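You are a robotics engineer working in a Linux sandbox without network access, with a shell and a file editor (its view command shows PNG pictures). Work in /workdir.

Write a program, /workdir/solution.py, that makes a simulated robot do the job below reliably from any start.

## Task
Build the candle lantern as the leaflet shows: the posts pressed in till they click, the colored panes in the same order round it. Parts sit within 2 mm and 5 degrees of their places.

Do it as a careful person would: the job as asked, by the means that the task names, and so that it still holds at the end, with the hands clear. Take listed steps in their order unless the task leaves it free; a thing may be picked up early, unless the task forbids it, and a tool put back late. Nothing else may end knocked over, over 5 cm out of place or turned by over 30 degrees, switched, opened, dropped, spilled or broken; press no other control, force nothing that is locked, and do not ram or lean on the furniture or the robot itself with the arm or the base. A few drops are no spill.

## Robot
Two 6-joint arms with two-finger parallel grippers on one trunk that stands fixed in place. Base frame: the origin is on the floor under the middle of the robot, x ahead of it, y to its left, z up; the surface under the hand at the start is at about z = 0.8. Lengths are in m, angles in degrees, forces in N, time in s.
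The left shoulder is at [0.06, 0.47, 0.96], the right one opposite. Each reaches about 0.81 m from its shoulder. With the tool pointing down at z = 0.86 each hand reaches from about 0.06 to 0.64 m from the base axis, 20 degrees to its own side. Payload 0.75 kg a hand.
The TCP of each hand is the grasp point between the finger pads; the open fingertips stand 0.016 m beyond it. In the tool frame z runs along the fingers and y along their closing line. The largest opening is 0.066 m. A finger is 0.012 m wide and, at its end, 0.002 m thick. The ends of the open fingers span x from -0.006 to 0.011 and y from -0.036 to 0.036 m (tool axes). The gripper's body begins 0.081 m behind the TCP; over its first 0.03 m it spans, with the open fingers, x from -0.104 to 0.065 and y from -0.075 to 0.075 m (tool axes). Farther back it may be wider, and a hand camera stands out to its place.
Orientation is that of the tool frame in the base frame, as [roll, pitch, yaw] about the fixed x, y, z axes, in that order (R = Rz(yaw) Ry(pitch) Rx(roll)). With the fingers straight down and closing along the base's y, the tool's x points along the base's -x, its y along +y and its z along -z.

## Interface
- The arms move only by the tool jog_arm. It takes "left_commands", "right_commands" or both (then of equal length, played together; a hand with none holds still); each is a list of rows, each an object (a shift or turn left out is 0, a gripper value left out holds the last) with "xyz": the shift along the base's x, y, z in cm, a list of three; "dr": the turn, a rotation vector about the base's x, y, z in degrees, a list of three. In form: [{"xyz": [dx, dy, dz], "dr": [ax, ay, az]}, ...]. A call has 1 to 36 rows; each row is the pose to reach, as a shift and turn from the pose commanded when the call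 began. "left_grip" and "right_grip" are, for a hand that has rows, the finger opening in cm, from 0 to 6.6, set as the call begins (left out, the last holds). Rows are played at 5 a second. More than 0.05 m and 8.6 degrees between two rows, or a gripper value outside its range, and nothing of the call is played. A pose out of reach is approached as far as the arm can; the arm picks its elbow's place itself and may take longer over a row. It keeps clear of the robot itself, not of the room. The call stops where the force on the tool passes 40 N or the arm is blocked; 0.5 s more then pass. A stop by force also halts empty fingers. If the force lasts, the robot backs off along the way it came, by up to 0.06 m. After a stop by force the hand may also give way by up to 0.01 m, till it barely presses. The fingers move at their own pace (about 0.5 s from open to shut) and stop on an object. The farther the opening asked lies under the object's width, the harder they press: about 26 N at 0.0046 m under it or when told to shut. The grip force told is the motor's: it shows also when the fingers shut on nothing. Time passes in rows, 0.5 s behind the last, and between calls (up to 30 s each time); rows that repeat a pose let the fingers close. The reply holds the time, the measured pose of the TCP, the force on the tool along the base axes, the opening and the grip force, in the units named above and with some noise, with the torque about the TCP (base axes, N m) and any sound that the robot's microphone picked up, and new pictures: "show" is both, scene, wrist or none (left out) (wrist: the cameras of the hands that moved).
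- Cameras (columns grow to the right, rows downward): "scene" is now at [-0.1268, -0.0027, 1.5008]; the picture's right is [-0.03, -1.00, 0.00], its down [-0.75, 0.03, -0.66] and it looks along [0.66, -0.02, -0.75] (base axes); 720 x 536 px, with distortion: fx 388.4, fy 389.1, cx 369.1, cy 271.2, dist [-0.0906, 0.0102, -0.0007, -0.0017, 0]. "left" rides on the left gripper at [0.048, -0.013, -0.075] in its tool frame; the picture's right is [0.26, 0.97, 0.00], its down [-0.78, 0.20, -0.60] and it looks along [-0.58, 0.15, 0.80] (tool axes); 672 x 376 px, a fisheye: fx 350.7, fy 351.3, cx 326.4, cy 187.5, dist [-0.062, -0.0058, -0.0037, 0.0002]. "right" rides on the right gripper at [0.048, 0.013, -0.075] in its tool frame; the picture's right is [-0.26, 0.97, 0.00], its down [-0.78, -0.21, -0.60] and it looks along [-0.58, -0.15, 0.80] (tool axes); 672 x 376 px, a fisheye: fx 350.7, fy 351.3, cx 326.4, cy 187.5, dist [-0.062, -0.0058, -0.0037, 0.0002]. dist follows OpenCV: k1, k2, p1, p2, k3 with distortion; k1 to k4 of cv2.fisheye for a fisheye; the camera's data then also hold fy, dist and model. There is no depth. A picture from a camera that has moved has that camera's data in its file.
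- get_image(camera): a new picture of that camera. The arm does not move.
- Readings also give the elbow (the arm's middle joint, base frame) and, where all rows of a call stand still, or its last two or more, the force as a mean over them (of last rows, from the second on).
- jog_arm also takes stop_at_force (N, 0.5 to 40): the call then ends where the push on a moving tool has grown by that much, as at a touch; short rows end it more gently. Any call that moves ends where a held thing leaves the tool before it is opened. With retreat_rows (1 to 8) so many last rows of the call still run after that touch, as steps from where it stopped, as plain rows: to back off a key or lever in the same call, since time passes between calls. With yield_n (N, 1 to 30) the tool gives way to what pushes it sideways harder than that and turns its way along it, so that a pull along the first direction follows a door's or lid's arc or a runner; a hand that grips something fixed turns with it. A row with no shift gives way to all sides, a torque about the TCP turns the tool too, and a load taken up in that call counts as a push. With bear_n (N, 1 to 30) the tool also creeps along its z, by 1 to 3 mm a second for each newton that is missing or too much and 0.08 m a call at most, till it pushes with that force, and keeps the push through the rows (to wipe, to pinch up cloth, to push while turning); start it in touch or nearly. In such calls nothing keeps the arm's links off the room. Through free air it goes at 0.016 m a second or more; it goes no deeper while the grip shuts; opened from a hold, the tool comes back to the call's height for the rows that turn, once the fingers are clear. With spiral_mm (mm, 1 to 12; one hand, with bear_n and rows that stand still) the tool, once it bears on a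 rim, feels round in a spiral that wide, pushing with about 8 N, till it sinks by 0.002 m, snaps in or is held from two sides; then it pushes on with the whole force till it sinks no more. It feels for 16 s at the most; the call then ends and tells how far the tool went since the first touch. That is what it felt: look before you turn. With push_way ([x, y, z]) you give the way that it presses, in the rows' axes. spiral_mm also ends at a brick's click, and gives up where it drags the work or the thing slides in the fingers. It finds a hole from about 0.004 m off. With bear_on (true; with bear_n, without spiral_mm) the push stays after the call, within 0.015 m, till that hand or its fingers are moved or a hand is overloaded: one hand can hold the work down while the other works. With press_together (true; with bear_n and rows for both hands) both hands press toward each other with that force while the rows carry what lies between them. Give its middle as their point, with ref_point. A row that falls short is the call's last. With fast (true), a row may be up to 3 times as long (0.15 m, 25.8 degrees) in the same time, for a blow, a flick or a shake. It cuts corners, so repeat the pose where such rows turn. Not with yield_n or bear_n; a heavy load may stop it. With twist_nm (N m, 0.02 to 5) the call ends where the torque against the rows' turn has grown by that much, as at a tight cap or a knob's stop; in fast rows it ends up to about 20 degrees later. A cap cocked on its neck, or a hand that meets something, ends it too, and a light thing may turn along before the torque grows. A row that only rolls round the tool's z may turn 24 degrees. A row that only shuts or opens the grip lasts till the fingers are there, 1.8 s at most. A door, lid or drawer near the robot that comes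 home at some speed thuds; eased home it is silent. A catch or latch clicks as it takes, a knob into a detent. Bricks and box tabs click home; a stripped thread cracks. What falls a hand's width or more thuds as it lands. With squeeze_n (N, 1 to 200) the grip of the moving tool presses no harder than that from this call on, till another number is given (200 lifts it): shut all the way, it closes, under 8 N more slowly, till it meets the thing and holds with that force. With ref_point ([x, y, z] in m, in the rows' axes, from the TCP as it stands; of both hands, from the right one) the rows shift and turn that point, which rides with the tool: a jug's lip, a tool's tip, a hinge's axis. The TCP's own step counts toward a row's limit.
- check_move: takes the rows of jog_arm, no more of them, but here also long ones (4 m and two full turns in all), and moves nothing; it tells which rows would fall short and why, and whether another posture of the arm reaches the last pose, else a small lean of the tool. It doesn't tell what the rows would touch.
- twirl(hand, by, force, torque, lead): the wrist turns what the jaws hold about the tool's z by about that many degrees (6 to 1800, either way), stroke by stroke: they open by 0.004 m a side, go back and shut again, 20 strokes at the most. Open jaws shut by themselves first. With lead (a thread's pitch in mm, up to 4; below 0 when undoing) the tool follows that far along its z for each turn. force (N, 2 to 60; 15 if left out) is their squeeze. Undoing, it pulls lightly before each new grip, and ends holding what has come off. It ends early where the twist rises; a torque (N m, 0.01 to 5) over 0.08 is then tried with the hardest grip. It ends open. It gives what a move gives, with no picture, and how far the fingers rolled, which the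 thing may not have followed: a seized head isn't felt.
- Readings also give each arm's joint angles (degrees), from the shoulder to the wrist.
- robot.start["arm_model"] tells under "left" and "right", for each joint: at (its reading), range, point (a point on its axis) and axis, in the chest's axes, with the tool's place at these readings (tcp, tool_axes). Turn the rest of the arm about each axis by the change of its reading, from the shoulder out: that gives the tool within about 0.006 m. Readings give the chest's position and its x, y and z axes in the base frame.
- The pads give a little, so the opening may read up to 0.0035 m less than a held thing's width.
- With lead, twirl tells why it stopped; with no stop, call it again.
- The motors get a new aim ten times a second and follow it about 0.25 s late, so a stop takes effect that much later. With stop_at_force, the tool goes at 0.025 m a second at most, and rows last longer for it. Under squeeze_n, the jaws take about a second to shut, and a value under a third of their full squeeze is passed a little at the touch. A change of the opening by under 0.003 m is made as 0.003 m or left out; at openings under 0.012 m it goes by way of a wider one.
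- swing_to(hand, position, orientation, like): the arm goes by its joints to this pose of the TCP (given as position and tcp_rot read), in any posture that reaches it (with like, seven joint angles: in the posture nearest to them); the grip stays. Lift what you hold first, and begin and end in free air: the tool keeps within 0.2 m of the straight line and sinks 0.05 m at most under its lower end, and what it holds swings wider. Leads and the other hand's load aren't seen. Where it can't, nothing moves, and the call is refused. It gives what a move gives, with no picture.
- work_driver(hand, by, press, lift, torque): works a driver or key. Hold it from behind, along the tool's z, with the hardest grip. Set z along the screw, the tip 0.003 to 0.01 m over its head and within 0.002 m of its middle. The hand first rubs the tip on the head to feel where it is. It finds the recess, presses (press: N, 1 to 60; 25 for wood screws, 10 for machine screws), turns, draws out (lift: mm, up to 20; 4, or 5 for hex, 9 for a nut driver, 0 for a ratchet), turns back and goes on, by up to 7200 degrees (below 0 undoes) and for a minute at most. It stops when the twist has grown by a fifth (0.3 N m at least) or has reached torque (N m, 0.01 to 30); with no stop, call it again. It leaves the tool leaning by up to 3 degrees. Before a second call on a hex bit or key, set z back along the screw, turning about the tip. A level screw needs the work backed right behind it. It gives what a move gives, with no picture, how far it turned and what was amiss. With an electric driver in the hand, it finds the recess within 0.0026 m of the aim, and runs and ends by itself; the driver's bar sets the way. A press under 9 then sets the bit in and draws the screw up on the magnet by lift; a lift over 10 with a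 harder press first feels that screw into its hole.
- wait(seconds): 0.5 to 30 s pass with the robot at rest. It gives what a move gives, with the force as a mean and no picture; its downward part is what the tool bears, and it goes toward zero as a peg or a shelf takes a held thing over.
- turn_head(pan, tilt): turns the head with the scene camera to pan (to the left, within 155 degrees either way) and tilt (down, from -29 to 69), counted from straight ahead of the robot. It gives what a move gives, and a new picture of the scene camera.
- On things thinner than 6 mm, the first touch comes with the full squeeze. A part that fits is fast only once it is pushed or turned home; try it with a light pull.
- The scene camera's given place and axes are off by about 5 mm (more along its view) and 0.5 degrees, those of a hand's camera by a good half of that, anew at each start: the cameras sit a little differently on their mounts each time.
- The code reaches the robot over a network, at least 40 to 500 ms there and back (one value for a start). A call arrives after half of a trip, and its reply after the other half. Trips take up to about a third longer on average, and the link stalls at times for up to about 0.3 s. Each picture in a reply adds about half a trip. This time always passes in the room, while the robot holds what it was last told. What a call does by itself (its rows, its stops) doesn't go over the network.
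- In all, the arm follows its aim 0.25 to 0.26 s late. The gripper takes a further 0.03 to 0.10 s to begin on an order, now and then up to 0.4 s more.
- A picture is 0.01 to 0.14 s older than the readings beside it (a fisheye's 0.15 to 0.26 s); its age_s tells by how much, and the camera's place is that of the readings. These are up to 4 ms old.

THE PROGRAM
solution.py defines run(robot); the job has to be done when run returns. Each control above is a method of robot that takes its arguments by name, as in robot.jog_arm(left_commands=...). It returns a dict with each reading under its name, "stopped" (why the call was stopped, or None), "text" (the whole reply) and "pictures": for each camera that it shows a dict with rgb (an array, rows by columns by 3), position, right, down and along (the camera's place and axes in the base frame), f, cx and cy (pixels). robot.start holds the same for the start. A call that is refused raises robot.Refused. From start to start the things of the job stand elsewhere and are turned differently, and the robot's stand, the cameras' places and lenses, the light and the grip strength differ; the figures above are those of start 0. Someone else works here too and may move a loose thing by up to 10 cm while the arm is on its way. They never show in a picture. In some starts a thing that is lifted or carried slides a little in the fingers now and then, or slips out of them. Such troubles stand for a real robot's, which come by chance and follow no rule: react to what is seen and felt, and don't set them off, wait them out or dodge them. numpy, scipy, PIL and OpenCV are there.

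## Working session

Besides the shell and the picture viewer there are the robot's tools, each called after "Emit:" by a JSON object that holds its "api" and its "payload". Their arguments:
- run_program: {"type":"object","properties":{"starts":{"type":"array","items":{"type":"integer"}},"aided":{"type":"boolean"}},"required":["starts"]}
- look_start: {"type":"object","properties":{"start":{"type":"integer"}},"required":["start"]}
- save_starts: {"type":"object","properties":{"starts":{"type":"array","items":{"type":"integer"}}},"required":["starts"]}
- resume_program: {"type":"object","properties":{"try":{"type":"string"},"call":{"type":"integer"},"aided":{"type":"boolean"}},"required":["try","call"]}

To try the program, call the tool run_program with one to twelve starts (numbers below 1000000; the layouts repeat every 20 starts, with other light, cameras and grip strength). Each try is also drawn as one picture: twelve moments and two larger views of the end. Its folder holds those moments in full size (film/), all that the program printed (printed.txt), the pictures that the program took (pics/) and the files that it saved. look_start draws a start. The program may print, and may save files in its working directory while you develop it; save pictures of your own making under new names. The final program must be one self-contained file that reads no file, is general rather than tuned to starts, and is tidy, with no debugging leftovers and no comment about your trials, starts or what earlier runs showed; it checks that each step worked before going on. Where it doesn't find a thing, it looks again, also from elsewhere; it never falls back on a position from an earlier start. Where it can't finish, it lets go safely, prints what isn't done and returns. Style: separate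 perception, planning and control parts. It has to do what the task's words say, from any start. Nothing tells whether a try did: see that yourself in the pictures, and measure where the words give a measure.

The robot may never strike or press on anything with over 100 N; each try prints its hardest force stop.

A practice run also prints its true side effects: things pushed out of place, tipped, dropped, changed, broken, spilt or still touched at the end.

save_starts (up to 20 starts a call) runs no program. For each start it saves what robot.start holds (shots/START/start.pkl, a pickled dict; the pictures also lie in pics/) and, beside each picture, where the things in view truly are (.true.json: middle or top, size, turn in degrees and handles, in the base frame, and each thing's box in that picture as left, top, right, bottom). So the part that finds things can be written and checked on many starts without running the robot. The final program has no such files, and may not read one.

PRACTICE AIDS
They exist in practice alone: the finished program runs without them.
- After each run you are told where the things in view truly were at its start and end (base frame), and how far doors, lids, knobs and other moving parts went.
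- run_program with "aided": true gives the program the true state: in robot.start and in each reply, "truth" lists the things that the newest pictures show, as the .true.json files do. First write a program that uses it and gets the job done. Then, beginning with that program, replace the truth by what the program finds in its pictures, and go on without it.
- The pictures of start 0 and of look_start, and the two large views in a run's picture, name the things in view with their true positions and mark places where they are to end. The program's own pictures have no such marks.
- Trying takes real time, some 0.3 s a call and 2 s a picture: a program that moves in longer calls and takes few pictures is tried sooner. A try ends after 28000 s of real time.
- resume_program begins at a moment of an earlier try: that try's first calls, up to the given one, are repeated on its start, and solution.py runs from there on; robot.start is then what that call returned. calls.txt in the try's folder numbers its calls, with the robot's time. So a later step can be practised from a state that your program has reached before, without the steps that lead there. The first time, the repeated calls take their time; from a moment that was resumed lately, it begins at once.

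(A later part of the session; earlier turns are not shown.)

```bash
cd /workdir && wc -l src/*.py dev/*.py && cat src/a_geometry.py
```

```text
   347 src/a_geometry.py
    80 src/b_picture.py
   310 src/c_belief.py
   145 src/d_survey.py
   374 src/g_plan.py
   218 src/m_arm.py
   313 src/p_job.py
    16 dev/an2.py
     9 dev/an3.py
     6 dev/an4.py
    13 dev/an5.py
     9 dev/an6.py
    16 dev/an7.py
    23 dev/an8.py
     9 dev/an9.py
     6 dev/c1.py
    23 dev/c2.py
    12 dev/crop.py
    57 dev/dbg.py
    23 dev/e1.py
    19 dev/e2.py
    24 dev/e3.py
    32 dev/e4.py
    15 dev/e5.py
    34 dev/e6.py
    32 dev/explib.py
    19 dev/f1.py
    14 dev/f2.py
    35 dev/f3.py
    12 dev/grid.py
    13 dev/ja.py
    43 dev/k1.py
    23 dev/k2.py
    17 dev/k3.py
     8 dev/k4.py
    26 dev/kin0.py
    14 dev/kin1.py
    46 dev/lib.py
    21 dev/m1.py
    29 dev/m2.py
    27 dev/m3.py
    24 dev/m4.py
    33 dev/mock.py
    16 dev/mont.py
     9 dev/p1.py
    11 dev/p2.py
    28 dev/p3.py
    24 dev/plot.py
    11 dev/s1.py
    43 dev/s2.py
    13 dev/s3.py
     9 dev/s4.py
    13 dev/s5.py
    16 dev/sm.py
    19 dev/truth.py
    88 dev/v0.py
    34 dev/x1.py
    11 dev/x2.py
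    51 dev/x3.py
    14 dev/x4.py
    30 dev/x5.py
    18 dev/x6.py
     9 dev/y1.py
     6 dev/y2.py
  3042 total
"""Builds the candle lantern: candle, four posts, four panes, top.

Lengths are in metres and angles in radians unless a name says otherwise. A pose is a 4 x 4 matrix.
The file has five parts: geometry, perception, planning, control and the job itself.
"""
import itertools
from dataclasses import dataclass, replace
from typing import NamedTuple

import cv2
import numpy as np
from scipy.spatial import ConvexHull
from scipy.spatial.transform import Rotation

# ======================================================================================
# Geometry: poses, the arms and the parts
# ======================================================================================

MM, DEG = 0.001, np.pi / 180
HANDS = ("left", "right")
X, Y, Z = np.eye(3)
CORNERS = ((1, 1), (-1, 1), (-1, -1), (1, -1))
TABLE, MAT_TOP, PLINTH_TOP = 0.8, 0.808, 0.818
MAT_HALF = np.array([102.5, 160]) * MM


def unit(v):
    return v / (np.linalg.norm(v, axis=-1, keepdims=True) + 1e-12)


def wrap(angle, period=2 * np.pi):
    return (angle + period / 2) % period - period / 2


def shift(x=0.0, y=0.0, z=0.0):
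    pose = np.eye(4)
    pose[:3, 3] = x, y, z
    return pose


def turn(vector):
    pose = np.eye(4)
    pose[:3, :3] = cv2.Rodrigues(np.asarray(vector, float))[0]
    return pose


def posed(rotation, place):
    pose = shift(*place)
    pose[:3, :3] = rotation[:3, :3]
    return pose


def inverse(pose):
    return posed(pose[:3, :3].T, -pose[:3, :3].T @ pose[:3, 3])


def apply(pose, points):
    return np.asarray(points) @ pose[:3, :3].T + pose[:3, 3]


def nudge(step):
    """The pose of a six-vector: a shift, then a rotation vector."""
    return posed(turn(step[3:]), step[:3])


def step_of(pose):
    return np.r_[pose[:3, 3], Rotation.from_matrix(pose[:3, :3]).as_rotvec()]


def raised(pose, height):
    return shift(z=height) @ pose


def level(x, y, z, yaw):
    return posed(turn(Z * yaw), (x, y, z))


def yaw_of(pose):
    return np.arctan2(pose[1, 0], pose[0, 0])


def lean_of(pose):
    return np.arccos(np.clip(pose[2, 2], -1, 1))


def between(start, end, share):
    step = step_of(end @ inverse(start))[3:]
    return posed(turn(step * share) @ start, start[:3, 3] + share * (end - start)[:3, 3])


def gap_between(first, second):
    """Distance and angle between two poses."""
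    step = step_of(inverse(first) @ second)
    return np.linalg.norm(step[:3]), np.linalg.norm(step[3:])


def within(frame, half, place):
    return bool(np.all(np.abs(apply(inverse(frame), place)[:2]) <= half))


def spread(across, up, tilt, yaw):
    """Standard deviations of a pose, from millimetres and degrees."""
    return np.array([across * MM, across * MM, up * MM, tilt * DEG, tilt * DEG, yaw * DEG])


class Linkage:
    """Kinematics of one arm. Joints: shoulder pan, shoulder lift, elbow, and three of the wrist."""

    UPPER, OFFSET, FORE, HAND = 0.3, 0.06, 0.3, 0.2
    LOW = np.array([-165, -95, 22, -165, 12, -166]) * DEG
    HIGH = np.array([165, 67, 150, 165, 120, 166]) * DEG
    ROOMY = np.array([10, 5, 28, 90, 8, 25]) * DEG

    def __init__(self, hand):
        side = 1 if hand == "left" else -1
        self.shoulder = np.array([0.06, 0.47 * side, 0.96])
        self.axes = np.array([-side * Z, Y, Y, -side * Z, Y, -side * Z])
        self.links = [shift(*self.shoulder), shift(), shift(self.OFFSET, 0, self.UPPER),
                      shift(z=self.FORE), shift(), shift()]
        self.sense = -side

    def frames(self, joints):
        """The frame behind each joint, and the tool's frame last."""
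        pose, frames = np.eye(4), []
        for link, axis, angle in zip(self.links, self.axes, joints):
            pose = pose @ link @ turn(axis * angle)
            frames.append(pose)
        return frames + [pose @ shift(z=self.HAND)]

    def tool(self, joints):
        return self.frames(joints)[-1]

    def jacobian(self, joints, point):
        """How a point that rides with the tool shifts and turns with each joint."""
        frames = np.array(self.frames(joints)[:6])
        axes = np.einsum("nij,nj->ni", frames[:, :3, :3], self.axes)
        return np.c_[np.cross(axes, point - frames[:, :3, 3]), axes].T

    def solve(self, poses):
        """Joint angles for tool poses, elbow up. Out of reach, the elbow comes out below its limit."""
        wrist = poses[..., :3, 3] - self.HAND * poses[..., :3, 2] - self.shoulder
        x, y, z = np.moveaxis(wrist, -1, 0)
        upper, bend = np.hypot(self.UPPER, self.OFFSET), np.arctan2(self.OFFSET, self.UPPER)
        cosine = (np.sum(wrist ** 2, -1) - upper ** 2 - self.FORE ** 2) / (2 * upper * self.FORE)
        pan, elbow = np.arctan2(y, x), np.arccos(np.clip(cosine, -1, 1))
        upper_pitch = (np.arctan2(np.hypot(x, y), z)
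                       - np.arctan2(self.FORE * np.sin(elbow), upper + self.FORE * np.cos(elbow)))
        pitch = upper_pitch + elbow
        along = np.stack([np.sin(pitch) * np.cos(pan), np.sin(pitch) * np.sin(pan), np.cos(pitch)], -1)
        across = np.stack([-np.sin(pan), np.cos(pan), 0 * pan], -1)
        rest = np.stack([np.cross(across, along), across, along], -2) @ poses[..., :3, :3]
        return np.stack([self.sense * pan, upper_pitch - bend, elbow + bend,
                         self.sense * np.arctan2(rest[..., 1, 2], rest[..., 0, 2]),
                         np.arccos(np.clip(rest[..., 2, 2], -1, 1)),
                         self.sense * np.arctan2(rest[..., 2, 1], -rest[..., 2, 0])], -1)

    def strain(self, poses, spare=0.0):
        """A cost that grows toward the joints' limits; infinite without the spare share of room to them."""
        joints = self.solve(poses)
        room = np.minimum(joints - self.LOW, self.HIGH - joints) / self.ROOMY
        return np.where(room.min(-1) > spare, 2 * np.sum(np.maximum(1 - room, 0) ** 2, -1), np.inf)


class Solid(NamedTuple):
    """A box, or with an axis the cylinder inside it."""
    low: np.ndarray
    high: np.ndarray
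    axis: int
    colour: str

    def corners(self):
        if self.axis is None:
            return np.array(list(itertools.product(*zip(self.low, self.high))))
        angle, (u, v, w) = np.arange(0, 360, 30)[:, None] * DEG, np.eye(3)[[self.axis - 2, self.axis - 1, self.axis]]
        ring = np.cos(angle) * u + np.sin(angle) * v
        return (self.low + self.high) / 2 + np.vstack([ring - w, ring + w]) * (self.high - self.low) / 2


class Shape:
    """The edges by which a part is recognised and the solids that hide things, given in millimetres."""

    def __init__(self, colour=None):
        self.colour, self.edges, self.solids = colour, [], []

    @staticmethod
    def sampled(start, end):
        start, end = np.array(start, float), np.array(end, float)
        count = max(2, int(np.linalg.norm(end - start) - 1))
        along = (np.arange(count)[:, None] + 1) / (count + 1)
        return np.c_[(start + along * (end - start)) * MM, np.tile(unit(end - start), (count, 1))]

    def line(self, start, end):
        self.edges.append(self.sampled(start, end))

    def rectangle(self, x, y, z, half_x, half_y):
        corners = [(x + i * half_x, y + j * half_y, z) for i, j in CORNERS]
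        for k in range(4):
            self.line(corners[k - 1], corners[k])

    def circle(self, centre, radius, axis=2):
        u, v = np.eye(3)[[axis - 2, axis - 1]]
        angle = np.linspace(0, 2 * np.pi, int(2 * np.pi * radius), endpoint=False)[:, None]
        self.edges.append(np.c_[(centre + radius * (np.cos(angle) * u + np.sin(angle) * v)) * MM,
                                np.cos(angle) * v - np.sin(angle) * u])

    def solid(self, low, high, axis=None, colour=None):
        self.solids.append(Solid(np.array(low) * MM, np.array(high) * MM, axis, colour or self.colour))

    def box(self, half_x, half_y, bottom, top):
        self.solid((-half_x, -half_y, bottom), (half_x, half_y, top))
        for z in (bottom, top):
            self.rectangle(0, 0, z, half_x, half_y)
        for i, j in CORNERS:
            self.line((i * half_x, j * half_y, bottom), (i * half_x, j * half_y, top))

    def joined(self, other, pose):
        """This shape with another that is fixed to it, square and upright."""
        shape = Shape(self.colour)
        shape.edges = self.edges + [np.c_[apply(pose, edge[:, :3]), edge[:, 3:] @ pose[:3, :3].T] for edge in other.edges]
        shape.solids = self.solids + [Solid(*np.sort(apply(pose, [solid.low, solid.high]), axis=0), solid.axis, solid.colour)
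                                      for solid in other.solids]
        return shape

    def outline(self, eye):
        """Edge points a millimetre apart with their directions, the flanks of the cylinders included."""
        edges = list(self.edges)
        for low, high, axis, _ in self.solids:
            if axis is not None:
                way, centre, radius = np.eye(3)[axis], (low + high) / 2, (high - low)[axis - 1] / 2
                out = (eye - centre) * (1 - way)
                cosine = min(1.0, radius / np.linalg.norm(out))
                half = way * (high - low) / 2
                for side in (-1, 1):
                    flank = centre + radius * (cosine * unit(out) + side * np.sqrt(1 - cosine ** 2)
                                               * np.cross(way, unit(out)))
                    edges.append(self.sampled((flank - half) / MM, (flank + half) / MM))
        edges = np.vstack(edges)
        return edges[:, :3], edges[:, 3:]

    def cloud(self):
        """A thinned set of points on the part."""
        return self.outline(np.ones(3))[0][::7]

    def distance(self, points):
        """How near the points come to the solids; negative inside them."""
        low, high = np.array([solid[:2] for solid in self.solids]).transpose(1, 0, 2)
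        points = points[np.all((points > low.min(0) - 0.04) & (points < high.max(0) + 0.04), axis=1), None]
        gaps = np.maximum(low - points, points - high)
        return np.min(np.linalg.norm(gaps.clip(0), axis=2) + gaps.max(2).clip(max=0), initial=0.04)

    def hides(self, points, eye, margin):
        """Which points lie behind the solids, grown by the margin, as seen from the eye."""
        rays = eye - points + 1e-9
        hidden = np.zeros(len(points), bool)
        for low, high, axis, _ in self.solids:
            near, far = np.sort([(low - margin - points) / rays, (high + margin - points) / rays], axis=0)
            enter, leave = np.maximum(near.max(1), 0), np.minimum(far.min(1), 1)
            if axis is not None:
                across = 1 - np.eye(3)[axis]
                start, way = (points - (low + high) / 2) * across, rays * across
                nearest = np.clip(-np.sum(start * way, 1) / np.sum(way * way, 1), enter, leave)
                gap = np.linalg.norm(start + nearest[:, None] * way, axis=1)
                leave = np.where(gap < (high - low)[axis - 1] / 2 + margin, leave, -1)
            hidden |= leave > enter
        return hidden


def plinth_shape():
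    """Origin: the middle of the upper face."""
    shape = Shape("walnut")
    shape.box(62, 62, -18, 0)
    shape.circle((0, 0, 0), 20.85)
    for i, j in CORNERS:
        shape.rectangle(48 * i, 48 * j, 0, 4.85, 4.85)
    return shape


def post_shape():
    """Origin: the middle of the shoulder above the tenon."""
    shape = Shape("walnut")
    shape.solid((-4, -4, 0), (4, 4, 100))
    shape.solid((-3, -3, 100), (3, 3, 107), axis=2)
    shape.box(4.5, 4.5, -10, 0)
    for i, j in CORNERS:
        shape.solid(*np.sort([(2.05 * i, 2.05 * j, 0), (8 * i, 8 * j, 100)], axis=0))
        for x, y in ((8 * i, 2.05 * j), (2.05 * i, 8 * j), (8 * i, 8 * j)):
            shape.line((x, y, 0), (x, y, 100))
        for z in (0, 100):
            shape.line((8 * i, 2.05 * j, z), (8 * i, 8 * j, z))
            shape.line((2.05 * i, 8 * j, z), (8 * i, 8 * j, z))
    return shape


def pane_shape():
    """Origin: the middle of the lower edge; x runs along it."""
    shape = Shape()
    shape.box(43, 1.5, 0, 98)
    return shape


def top_shape():
    """Origin: the middle of the underside; the handle lies along x."""
    shape = Shape("walnut")
    for z in (0, 8):
        shape.rectangle(0, 0, z, 62, 62)
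        shape.rectangle(0, 0, z, 36, 36)
    for low, high in (((36, -62), (62, 62)), ((-62, -62), (-36, 62)), ((-62, 36), (62, 62)), ((-62, -62), (62, -36))):
        shape.solid((*low, 0), (*high, 8))
    for i, j in CORNERS:
        shape.circle((48 * i, 48 * j, 8), 3.8)
    shape.solid((-25, -7, 43), (25, 7, 57), axis=0, colour="white")
    for side in (-1, 1):
        shape.circle((25 * side, 0, 50), 7, axis=0)
        shape.solid(*np.sort([(25 * side, -2, 47), (50 * side, 2, 52)], axis=0), colour="gold")
        shape.solid(*np.sort([(45 * side, -2, 8), (50 * side, 2, 47)], axis=0), colour="gold")
    return shape


def candle_shape():
    """Origin: the middle of the underside."""
    shape = Shape("white")
    shape.solid((-20, -20, 0), (20, 20, 22), axis=2, colour="gold")
    shape.solid((-19, -19, 22), (19, 19, 47), axis=2)
    for z, radius in ((0, 20), (22, 19), (48.3, 17.5)):
        shape.circle((0, 0, z), radius)
    return shape


def mat_shape():
    """The mat under a rack. Origin: the middle of the upper face; its long sides lie along y."""
    shape = Shape("mat")
    shape.box(*MAT_HALF / MM, -8, 0)
    return shape


def clutter_shape():
    """The room behind the mats that other tools and the leaflet take up. Origin: midway between the mats."""
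    shape = Shape()
    shape.solid((145, -60, -50), (450, 800, 70))
    for front, top in ((115, 70), (145, 160), (180, 260)):
        shape.solid((front, -500, -50), (450, -60, top))
    return shape


PLINTH, POST, PANE, TOP, CANDLE = plinth_shape(), post_shape(), pane_shape(), top_shape(), candle_shape()
MAT, CLUTTER = mat_shape(), clutter_shape()
MATS = ("post mat", "pane mat")
```

```bash
cd /workdir && cat src/g_plan.py
```

```text
# ======================================================================================
# Planning: the leaflet's steps, grips, routes, and where the lantern has to stand for them
# ======================================================================================

DOWN = turn(Y * np.pi)


def grip(along, height, tilt, roll=0):
    """The tool in a part's frame, from millimetres and degrees; it leans toward its camera, that is toward -x."""
    return shift(along * MM, 0, height * MM) @ turn(X * roll * DEG) @ turn(-Y * tilt * DEG) @ DOWN @ shift(x=-3 * MM)


@dataclass
class Kind:
    """How a kind of part is handled."""
    shape: Shape
    grips: list
    symmetry: int       # turns about its z axis that leave it alike
    width: float        # between the pads
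    opening: float      # of the fingers on their way to it
    easy_tilt: float    # of the tool, up to which the part and its place stay well in view
    lift: float = 0.0   # that frees it from its rack
    depth: float = 0.0  # from the rim of its place down to its seat
    foot: float = 0.0   # height of the face that goes in first
    half: float = 0.0   # half the length of that face
    play: float = 0.0   # to each side, in its place
    glide: float = 0.0  # how far it may slide down by itself where the fingers cannot follow

    @property
    def loose(self):
        """The opening that lets it go."""
        return self.width + 12 * MM

    def turns(self):
        return np.array([turn(Z * 2 * np.pi * k / self.symmetry) for k in range(self.symmetry)])

    def holds(self):
        """Tool poses in the part's frame, by turn and grip."""
        return self.turns()[:, None] @ np.array(self.grips)

    def awkwardness(self):
        return np.array([(lean_of(pose @ DOWN) / self.easy_tilt) ** 2 for pose in self.grips])


KINDS = {
    "plinth": Kind(PLINTH, [shift(y=side * 41 * MM) @ grip(-tilt / 5, 8 - tilt / 30, tilt)
                            for side in (-1, 1) for tilt in (0, 15, 30)], 4, 42 * MM, 58 * MM, 30 * DEG),
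    "candle": Kind(CANDLE, [grip(0, 42, 0), grip(0, 40, 15), grip(0, 40, 30), grip(0, 38, 45), grip(0, 32, 60)],
                   12, 37.5 * MM, 62 * MM, 30 * DEG, lift=15 * MM, depth=11 * MM, play=0.85 * MM),
    "post": Kind(POST, [grip(0, 62, 0), grip(0, 45, 12), grip(0, 38, 24), grip(-8, 30, 60)],
                 4, 16 * MM, 42 * MM, 15 * DEG, lift=25 * MM, depth=10 * MM, foot=-10 * MM, half=4.5 * MM, play=0.35 * MM),
    "pane": Kind(PANE, [grip(-20, 86, 0), grip(-15, 86, 15), grip(-15, 87, 25), grip(-20, 88, 35), grip(-28, 86, 43)],
                 2, 3 * MM, 24 * MM, 28 * DEG, lift=25 * MM, depth=100 * MM, half=43 * MM, play=0.7 * MM, glide=20 * MM),
    "top": Kind(TOP, [grip(-10 if tilt == 0 else 0, 54 if roll == 0 else 52, tilt, roll) for tilt in (0, 15, 30, 45)
                      for roll in (0, -20, 20, -35, 35)],
                2, 14 * MM, 44 * MM, 30 * DEG, lift=15 * MM, depth=11 * MM, half=30 * MM, play=1.5 * MM),
}


def kind_of(name):
    return KINDS[name.split()[-1]]


@dataclass(eq=False)
class Step:
    """A part, the hand that fits it and its seat in the lantern's frame."""
    name: str
    hand: str
    seat: np.ndarray
    any_side: bool = False  # the lantern still looks alike from all four sides

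    @property
    def kind(self):
        return kind_of(self.name)


STEPS = [
    Step("candle", "left", shift(z=-11 * MM), any_side=True),
    Step("first post", "left", shift(48 * MM, 48 * MM), any_side=True),
    Step("second post", "left", shift(48 * MM, -48 * MM)),
    Step("third post", "left", shift(-48 * MM, 48 * MM)),
    Step("fourth post", "left", shift(-48 * MM, -48 * MM)),
    Step("pink pane", "right", level(-48 * MM, 0, 0, 90 * DEG), any_side=True),
    Step("blue pane", "right", level(0, 48 * MM, 0, 0)),
    Step("green pane", "right", level(0, -48 * MM, 0, 0)),
    Step("yellow pane", "right", level(48 * MM, 0, 0, 90 * DEG)),
    Step("top", "right", shift(z=100 * MM)),
]


def gripper_cloud(opening):
    """Points on the fingers and, with a margin, on the gripper's body, in the tool's frame."""
    blade = FINGER_HULLS[0]
    ends = blade.points[np.unique(np.sort(blade.simplices[:, [[0, 1], [1, 2], [2, 0]]].reshape(-1, 2)), axis=0)]
    finger = np.vstack([*np.linspace(ends[:, 0], ends[:, 1], 7), FINGER_HULLS[1].points[::2]]) + Y * opening / 2
    body = np.mgrid[-108:70:16, -79:80:15.8, -109:-76:16].reshape(3, -1).T
    body = body[(body[:, 2] == -77) | (np.abs(body[:, 0] + 20) == 88) | (np.abs(body[:, 1]) > 78)]
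    wrist = np.mgrid[-60:61:30, -60:61:30, -220:-120:30].reshape(3, -1).T
    return np.vstack([finger, finger * (1, -1, 1), body * MM, wrist * MM])


class Obstacles:
    """Shapes at their poses, the table and, if the bench's frame is given, the clutter on it."""

    def __init__(self, items, bench=None):
        self.items = [(shape, inverse(pose)) for shape, pose in items]
        self.bench = bench

    def solid_gap(self, points):
        return min([points[:, 2].min() - TABLE] + [shape.distance(apply(view, points)) for shape, view in self.items])

    def clutter_gap(self, points):
        return np.inf if self.bench is None else CLUTTER.distance(apply(inverse(self.bench), points))

    def clearance(self, points):
        return min(self.solid_gap(points), self.clutter_gap(points))

    def crowding(self, tool, cloud):
        """A cost that grows as the gripper comes near something; infinite where it would surely touch."""
        points = apply(tool, cloud)
        gap = self.solid_gap(points)
        if gap < 1 * MM:
            return np.inf
        return max(0.0, 1 - gap / (10 * MM)) ** 2 + max(0.0, 1 - self.clutter_gap(points) / (10 * MM))


def squares_gap(stands, pose, half):
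    """The gap between the plinth, at each of the stands, and a rectangle on the table."""
    local = inverse(level(*pose[:3, 3], yaw_of(pose))) @ stands
    centres, axes = local[:, :2, 3], local[:, :2, :2]
    along_rectangle = np.abs(centres) - half - 62 * MM * np.abs(axes).sum(2)
    along_plinth = np.abs(np.einsum("ni,nij->nj", centres, axes)) - 62 * MM - np.einsum("i,nij->nj", half, np.abs(axes))
    return np.maximum(along_rectangle.max(1), along_plinth.max(1))


class Planner:
    """Chooses grips, routes and stands from what is believed. It moves nothing."""

    HEADROOM, ROUTE_GAP, STAND_GAP, SAFE_HEIGHT = 16 * MM, 20 * MM, 8 * MM, 0.945
    SPARE, SLIDE_COST, BEARABLE_COST = 0.45, 2.0, 6.0
    SIGHT, SIGHT_WITH_LOAD = np.array([-0.5, 0, 0.87]), np.array([-0.29, 0, 0.96])

    def __init__(self, belief):
        self.belief, self.linkages = belief, belief.linkages
        self.quarter = np.eye(4)

    @property
    def lantern(self):
        return self.belief.pose("plinth") @ self.quarter

    @property
    def bench(self):
        """The frame midway between the mats, if they have been found."""
        return between(*map(self.belief.pose, MATS), 0.5) if MATS[0] in self.belief.bodies else None

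    def seated(self):
        return self.belief.children("plinth")

    def obstacles(self, *without):
        parts = [(body.shape, self.belief.pose(name)) for name, body in self.belief.bodies.items()
                 if name not in without and body.parent not in HANDS]
        return Obstacles(parts, self.bench)

    # Grips

    def hold_costs(self, hand, kind, pose, heights, obstacles, opening):
        """By turn and grip: the cost of holding a part from the lower to the upper height over this pose."""
        (lower, upper), cloud = (raised(pose, height) @ kind.holds() for height in heights), gripper_cloud(opening)
        costs = np.maximum(self.linkages[hand].strain(lower), self.linkages[hand].strain(upper))
        for index in zip(*np.nonzero(np.isfinite(costs))):
            costs[index] += obstacles.crowding(lower[index], cloud)
        return costs

    def pick_costs(self, step):
        kind = step.kind
        return kind.awkwardness() + self.hold_costs(step.hand, kind, self.belief.pose(step.name), (0, kind.lift),
                                                    self.obstacles(step.name), kind.opening)

    def choose_hold(self, step):
        """The tool's pose in the part's frame that serves best to take it and to fit it, or None."""
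        kind, picks = step.kind, self.pick_costs(step)
        costs = picks + self.hold_costs(step.hand, kind, self.lantern @ step.seat, (kind.glide, kind.depth + self.HEADROOM),
                                        self.obstacles(step.name), kind.loose).min(0)
        best = np.unravel_index(costs.argmin(), costs.shape)
        return kind.holds()[best] if np.isfinite(costs[best]) else None

    def choose_seat(self, step):
        """Among the turns of the seat that are alike: the best for the part as it is held, or None."""
        kind = replace(step.kind, grips=[self.belief.relative(step.hand, step.name)])
        costs = self.hold_costs(step.hand, kind, self.lantern @ step.seat, (kind.glide, kind.depth + self.HEADROOM / 2),
                                self.obstacles(), kind.width)[:, 0]
        return self.quarter @ step.seat @ kind.turns()[costs.argmin()] if np.isfinite(costs.min()) else None

    def release_height(self, kind, tool):
        """How far over this pose the fingers have to stay."""
        obstacles, cloud = self.obstacles(), gripper_cloud(kind.loose)
        return next((height for height in np.arange(0, kind.glide, 2 * MM)
                     if obstacles.solid_gap(apply(raised(tool, height), cloud)) > 2 * MM), kind.glide)

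    def as_gripped(self, hand, name, hold):
        """A part's pose in the tool's frame once the pads have squared and centred it."""
        step = step_of(self.belief.relative(name, hand) @ hold)
        return nudge(step * (1, 0, 1, 0, 1, 0)) @ inverse(hold)

    def neighbours(self, name):
        """The loose parts nearest to a part; they help to tell it from its like."""
        place = self.belief.pose(name)[:3, 3]
        gaps = {other: np.linalg.norm(self.belief.pose(other)[:3, 3] - place)
                for other in self.belief.children(None) if other not in (name, *MATS)}
        return [other for other in sorted(gaps, key=gaps.get)[:2] if gaps[other] < 0.12]

    # Routes

    def within_reach(self, hand, tool, pivot):
        """The pose, leaned toward the shoulder about the pivot as far as the arm's reach requires."""
        axis = unit(np.cross(pivot - self.linkages[hand].shoulder, Z))
        leaned = np.array([shift(*pivot) @ turn(axis * angle) @ shift(*-pivot) @ tool
                           for angle in np.arange(0, 80, 2) * DEG])
        return leaned[np.argmax(self.linkages[hand].solve(leaned)[:, 2] > Linkage.LOW[2] + 2 * DEG)]

    def load(self, hand, opening):
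        """Points on the gripper and on what it holds, in the tool's frame."""
        held = [apply(self.belief.relative(name, hand), body.shape.cloud())
                for name, body in self.belief.bodies.items() if body.parent == hand]
        return np.vstack([gripper_cloud(opening), *held])

    def route(self, hand, goal, opening):
        """Tool poses that lead up, across and down to the goal, no higher than it takes to keep clear."""
        linkage, cloud, obstacles = self.linkages[hand], self.load(hand, opening), self.obstacles()

        def climb(tool, height):
            points = apply(tool, cloud)
            lowest = points[points[:, 2].argmin()]
            rises = np.linspace(0, max(0, height - lowest[2]), 2 + int(max(0, height - lowest[2]) / (25 * MM)))
            return [self.within_reach(hand, raised(tool, rise), lowest + Z * rise) for rise in rises]

        routes = []
        for height in np.arange(0.8, 1.03, 0.03):
            up, down = climb(self.belief.pose(hand), height), climb(goal, height)
            first, last = linkage.solve(up[-1]), linkage.solve(down[-1])
            count = 2 + int(np.max(np.abs(last - first) / (np.array([3, 3, 5, 6, 6, 6.5]) * DEG)))
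            across = [linkage.tool(joints) for joints in np.linspace(first, last, count)]
            gap = min(obstacles.clearance(apply(tool, cloud)) for tool in across)
            routes.append((gap, up[1:] + across + down[::-1]))
            if gap > self.ROUTE_GAP:
                break
        return max(routes, key=lambda route: route[0])[1]

    def viewpoints(self, hand, target, like=None):
        """Tool poses, the best first, from which the hand's camera sees the target past the fingers and their load.

        They keep over the tallest part, wherever that may stand. Those turned like a given pose are preferred.
        """
        linkage, eye = self.linkages[hand], self.belief.mounts[hand][:3, 3]
        heading, obstacles = yaw_of(posed(np.outer(target - linkage.shoulder, X), target)), self.obstacles()
        sight = self.SIGHT_WITH_LOAD if self.belief.children(hand) else self.SIGHT
        cloud, views = self.load(hand, 66 * MM), []
        for yaw, tilt, distance in itertools.product(range(-80, 81, 20), range(0, 41, 10), (0.23, 0.27, 0.31, 0.35)):
            rotation = turn(Z * (heading + yaw * DEG)) @ turn(-Y * tilt * DEG) @ DOWN
            tool = posed(rotation, target - apply(rotation, eye * (1, 0, 1) + distance * sight))
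            cost = linkage.strain(tool) + 10 * distance
            cost += (yaw / 60) ** 2 + (tilt / 30) ** 2 if like is None else gap_between(tool, like)[1] / (40 * DEG)
            points = apply(tool, cloud)
            if np.isfinite(cost) and points[:, 2].min() > self.SAFE_HEIGHT and obstacles.clearance(points) > self.ROUTE_GAP:
                views.append((cost, tool))
        return [tool for _, tool in sorted(views, key=lambda view: view[0])]

    # Stands

    def stand_costs(self, steps, stands, spare):
        """By step and stand of the lantern: the cost of the best way to do the step."""
        costs = []
        for step in steps:
            kind, linkage = step.kind, self.linkages[step.hand]
            earlier = Obstacles([(PLINTH, self.lantern)] + [(other.kind.shape, self.lantern @ other.seat)
                                                            for other in STEPS[:STEPS.index(step)]])
            if self.belief.children(step.hand) == [step.name]:
                kind, picks = replace(kind, grips=[self.belief.relative(step.hand, step.name)]), 0
            else:
                picks = self.pick_costs(step).min(0) if step.name in self.belief.bodies else kind.awkwardness()
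            cloud, holds = gripper_cloud(kind.loose), raised(step.seat, kind.glide) @ kind.holds()
            fixed = picks + np.array([[earlier.crowding(self.lantern @ hold, cloud) for hold in row] for row in holds])
            tools = stands[:, None] @ holds[np.isfinite(fixed)]
            strain = np.maximum(linkage.strain(tools, spare),
                                linkage.strain(raised(tools, kind.depth + self.HEADROOM - kind.glide), spare))
            costs.append(np.min(strain + fixed[np.isfinite(fixed)], axis=1, initial=np.inf))
        return np.array(costs)

    @staticmethod
    def merits(costs):
        """For each stand: the worth of the steps that it serves in a row, less their costs."""
        served = np.cumprod(np.isfinite(costs), axis=0).astype(bool)
        worth = np.r_[100, np.full(len(costs) - 1, 8)][:, None]
        return np.where(served, np.maximum(worth - costs, 0), 0).sum(0)

    def stand_gaps(self, stands):
        """How far the lantern would be from the loose things and from the ends of the known table."""
        local = inverse(self.bench) @ stands
        depth, extent = local[:, 0, 3], 62 * MM * np.abs(local[:, 0, :2]).sum(1)
        gaps = [depth - extent + 115 * MM, 125 * MM - depth - extent]
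        for name in set(self.belief.children(None)) - {"plinth"}:
            pose = self.belief.pose(name)
            flat = level(*pose[:3, 3], yaw_of(pose))
            points = apply(inverse(flat) @ pose, self.belief.bodies[name].shape.cloud())[:, :2]
            gaps.append(squares_gap(stands, flat @ shift(*(points.min(0) + points.max(0)) / 2), np.ptp(points, 0) / 2))
        return np.min(gaps, axis=0)

    def free_stands(self, yaws):
        """Stands between the mats, a centimetre apart."""
        places = apply(self.bench, np.mgrid[-0.06:0.061:0.01, -0.1:0.101:0.01, 0:1].reshape(3, -1).T)
        stands = np.array([level(x, y, PLINTH_TOP, yaw) for yaw in yaws for x, y, _ in places])
        return stands[self.stand_gaps(stands) > self.STAND_GAP]

    def choose_quarter(self, steps):
        """While the lantern is alike from all sides, names its sides as suits the coming steps best."""
        if steps[0].any_side:
            quarters = KINDS["plinth"].turns()
            self.quarter = quarters[self.merits(self.stand_costs(steps, self.belief.pose("plinth") @ quarters, 0.1)).argmax()]

    def better_stand(self, steps):
        """Where the lantern should be slid for the coming steps, or None if it may stay."""
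        self.choose_quarter(steps)
        now = self.lantern
        costs = self.stand_costs(steps, now[None], 0.1)
        if costs[0, 0] < self.BEARABLE_COST and not steps[0].any_side:
            return None
        stands = self.free_stands(yaw_of(now) + np.arange(0, 360, 7.5) * DEG)
        turns = wrap(np.arctan2(stands[:, 1, 0], stands[:, 0, 0]) - yaw_of(now), (90 if steps[0].any_side else 360) * DEG)
        effort = self.SLIDE_COST + np.abs(turns) / (90 * DEG) + np.linalg.norm(stands[:, :2, 3] - now[:2, 3], axis=1) / 0.1
        for spare in (self.SPARE, self.SPARE / 2):
            gains = self.merits(self.stand_costs(steps, stands, spare)) - effort - self.merits(costs)
            if gains.max(initial=0) > 0:
                return level(*stands[gains.argmax(), :3, 3], yaw_of(now) + turns[gains.argmax()])
        return None

    def slide_path(self, goal, turning):
        """Stands on the way to the goal; where a turning corner needs room, the way gives it."""
        now = self.lantern
        count = 2 + int(max(abs(turning) / (6 * DEG), np.linalg.norm(goal[:2, 3] - now[:2, 3]) / 0.012))
        steps = np.array([shift(x, y) for x, y in np.mgrid[-0.04:0.041:0.004, -0.06:0.061:0.004].reshape(2, -1).T])
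        path = [now]
        for share in np.linspace(0, 1, count)[1:]:
            stands = steps @ level(*(now + share * (goal - now))[:3, 3], yaw_of(now) + share * turning)
            lack = np.maximum(0, self.STAND_GAP - self.stand_gaps(stands))
            path.append(stands[np.argmin(np.linalg.norm(steps[:, :2, 3], axis=1) + 5 * lack)])

    def choose_stroke(self, goal, favourite):
        """Hand, handle, hold and stands of the stroke that slides the lantern farthest toward the goal."""
        seated, strokes, free = self.seated(), [], [hand for hand in HANDS if not self.belief.children(hand)]
        turning = wrap(yaw_of(goal) - yaw_of(self.lantern))
        for way in [turning] + [turning - np.sign(turning) * 2 * np.pi] * int(abs(turning) > 150 * DEG):
            path = self.slide_path(goal, way)
            for hand, name in itertools.product(free, seated or ["plinth"]):
                kind = kind_of(name)
                holds = kind.holds().reshape(-1, 4, 4)
                tools = (path @ inverse(self.lantern) @ self.belief.pose(name))[:, None] @ holds
                strain = self.linkages[hand].strain(tools, 0.15)
                reached = np.cumprod(np.isfinite(strain), axis=0).astype(bool)
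                for index in np.nonzero(reached[1])[0]:
                    count = reached[:, index].sum()
                    cost = (strain[:count, index].max() + np.tile(kind.awkwardness(), kind.symmetry)[index]
                            + 2 * (hand != favourite) + {"pane": 4, "candle": 8}.get(name.split()[-1], 0))
                    strokes.append((cost + 12 * (1 - count / len(path)) + 4 * (count < len(path)), hand, name,
                                    holds[index], path[:count], tools[:count, index]))
        loose = self.obstacles("plinth", *seated)
        for _, hand, name, hold, stands, tools in sorted(strokes, key=lambda stroke: stroke[0]):
            cloud = gripper_cloud(kind_of(name).opening)
            if (np.isfinite(self.obstacles(name).crowding(tools[0], cloud))
                    and all(np.isfinite(loose.crowding(tool, cloud)) for tool in tools)):
                return hand, name, hold, stands
        return None
```

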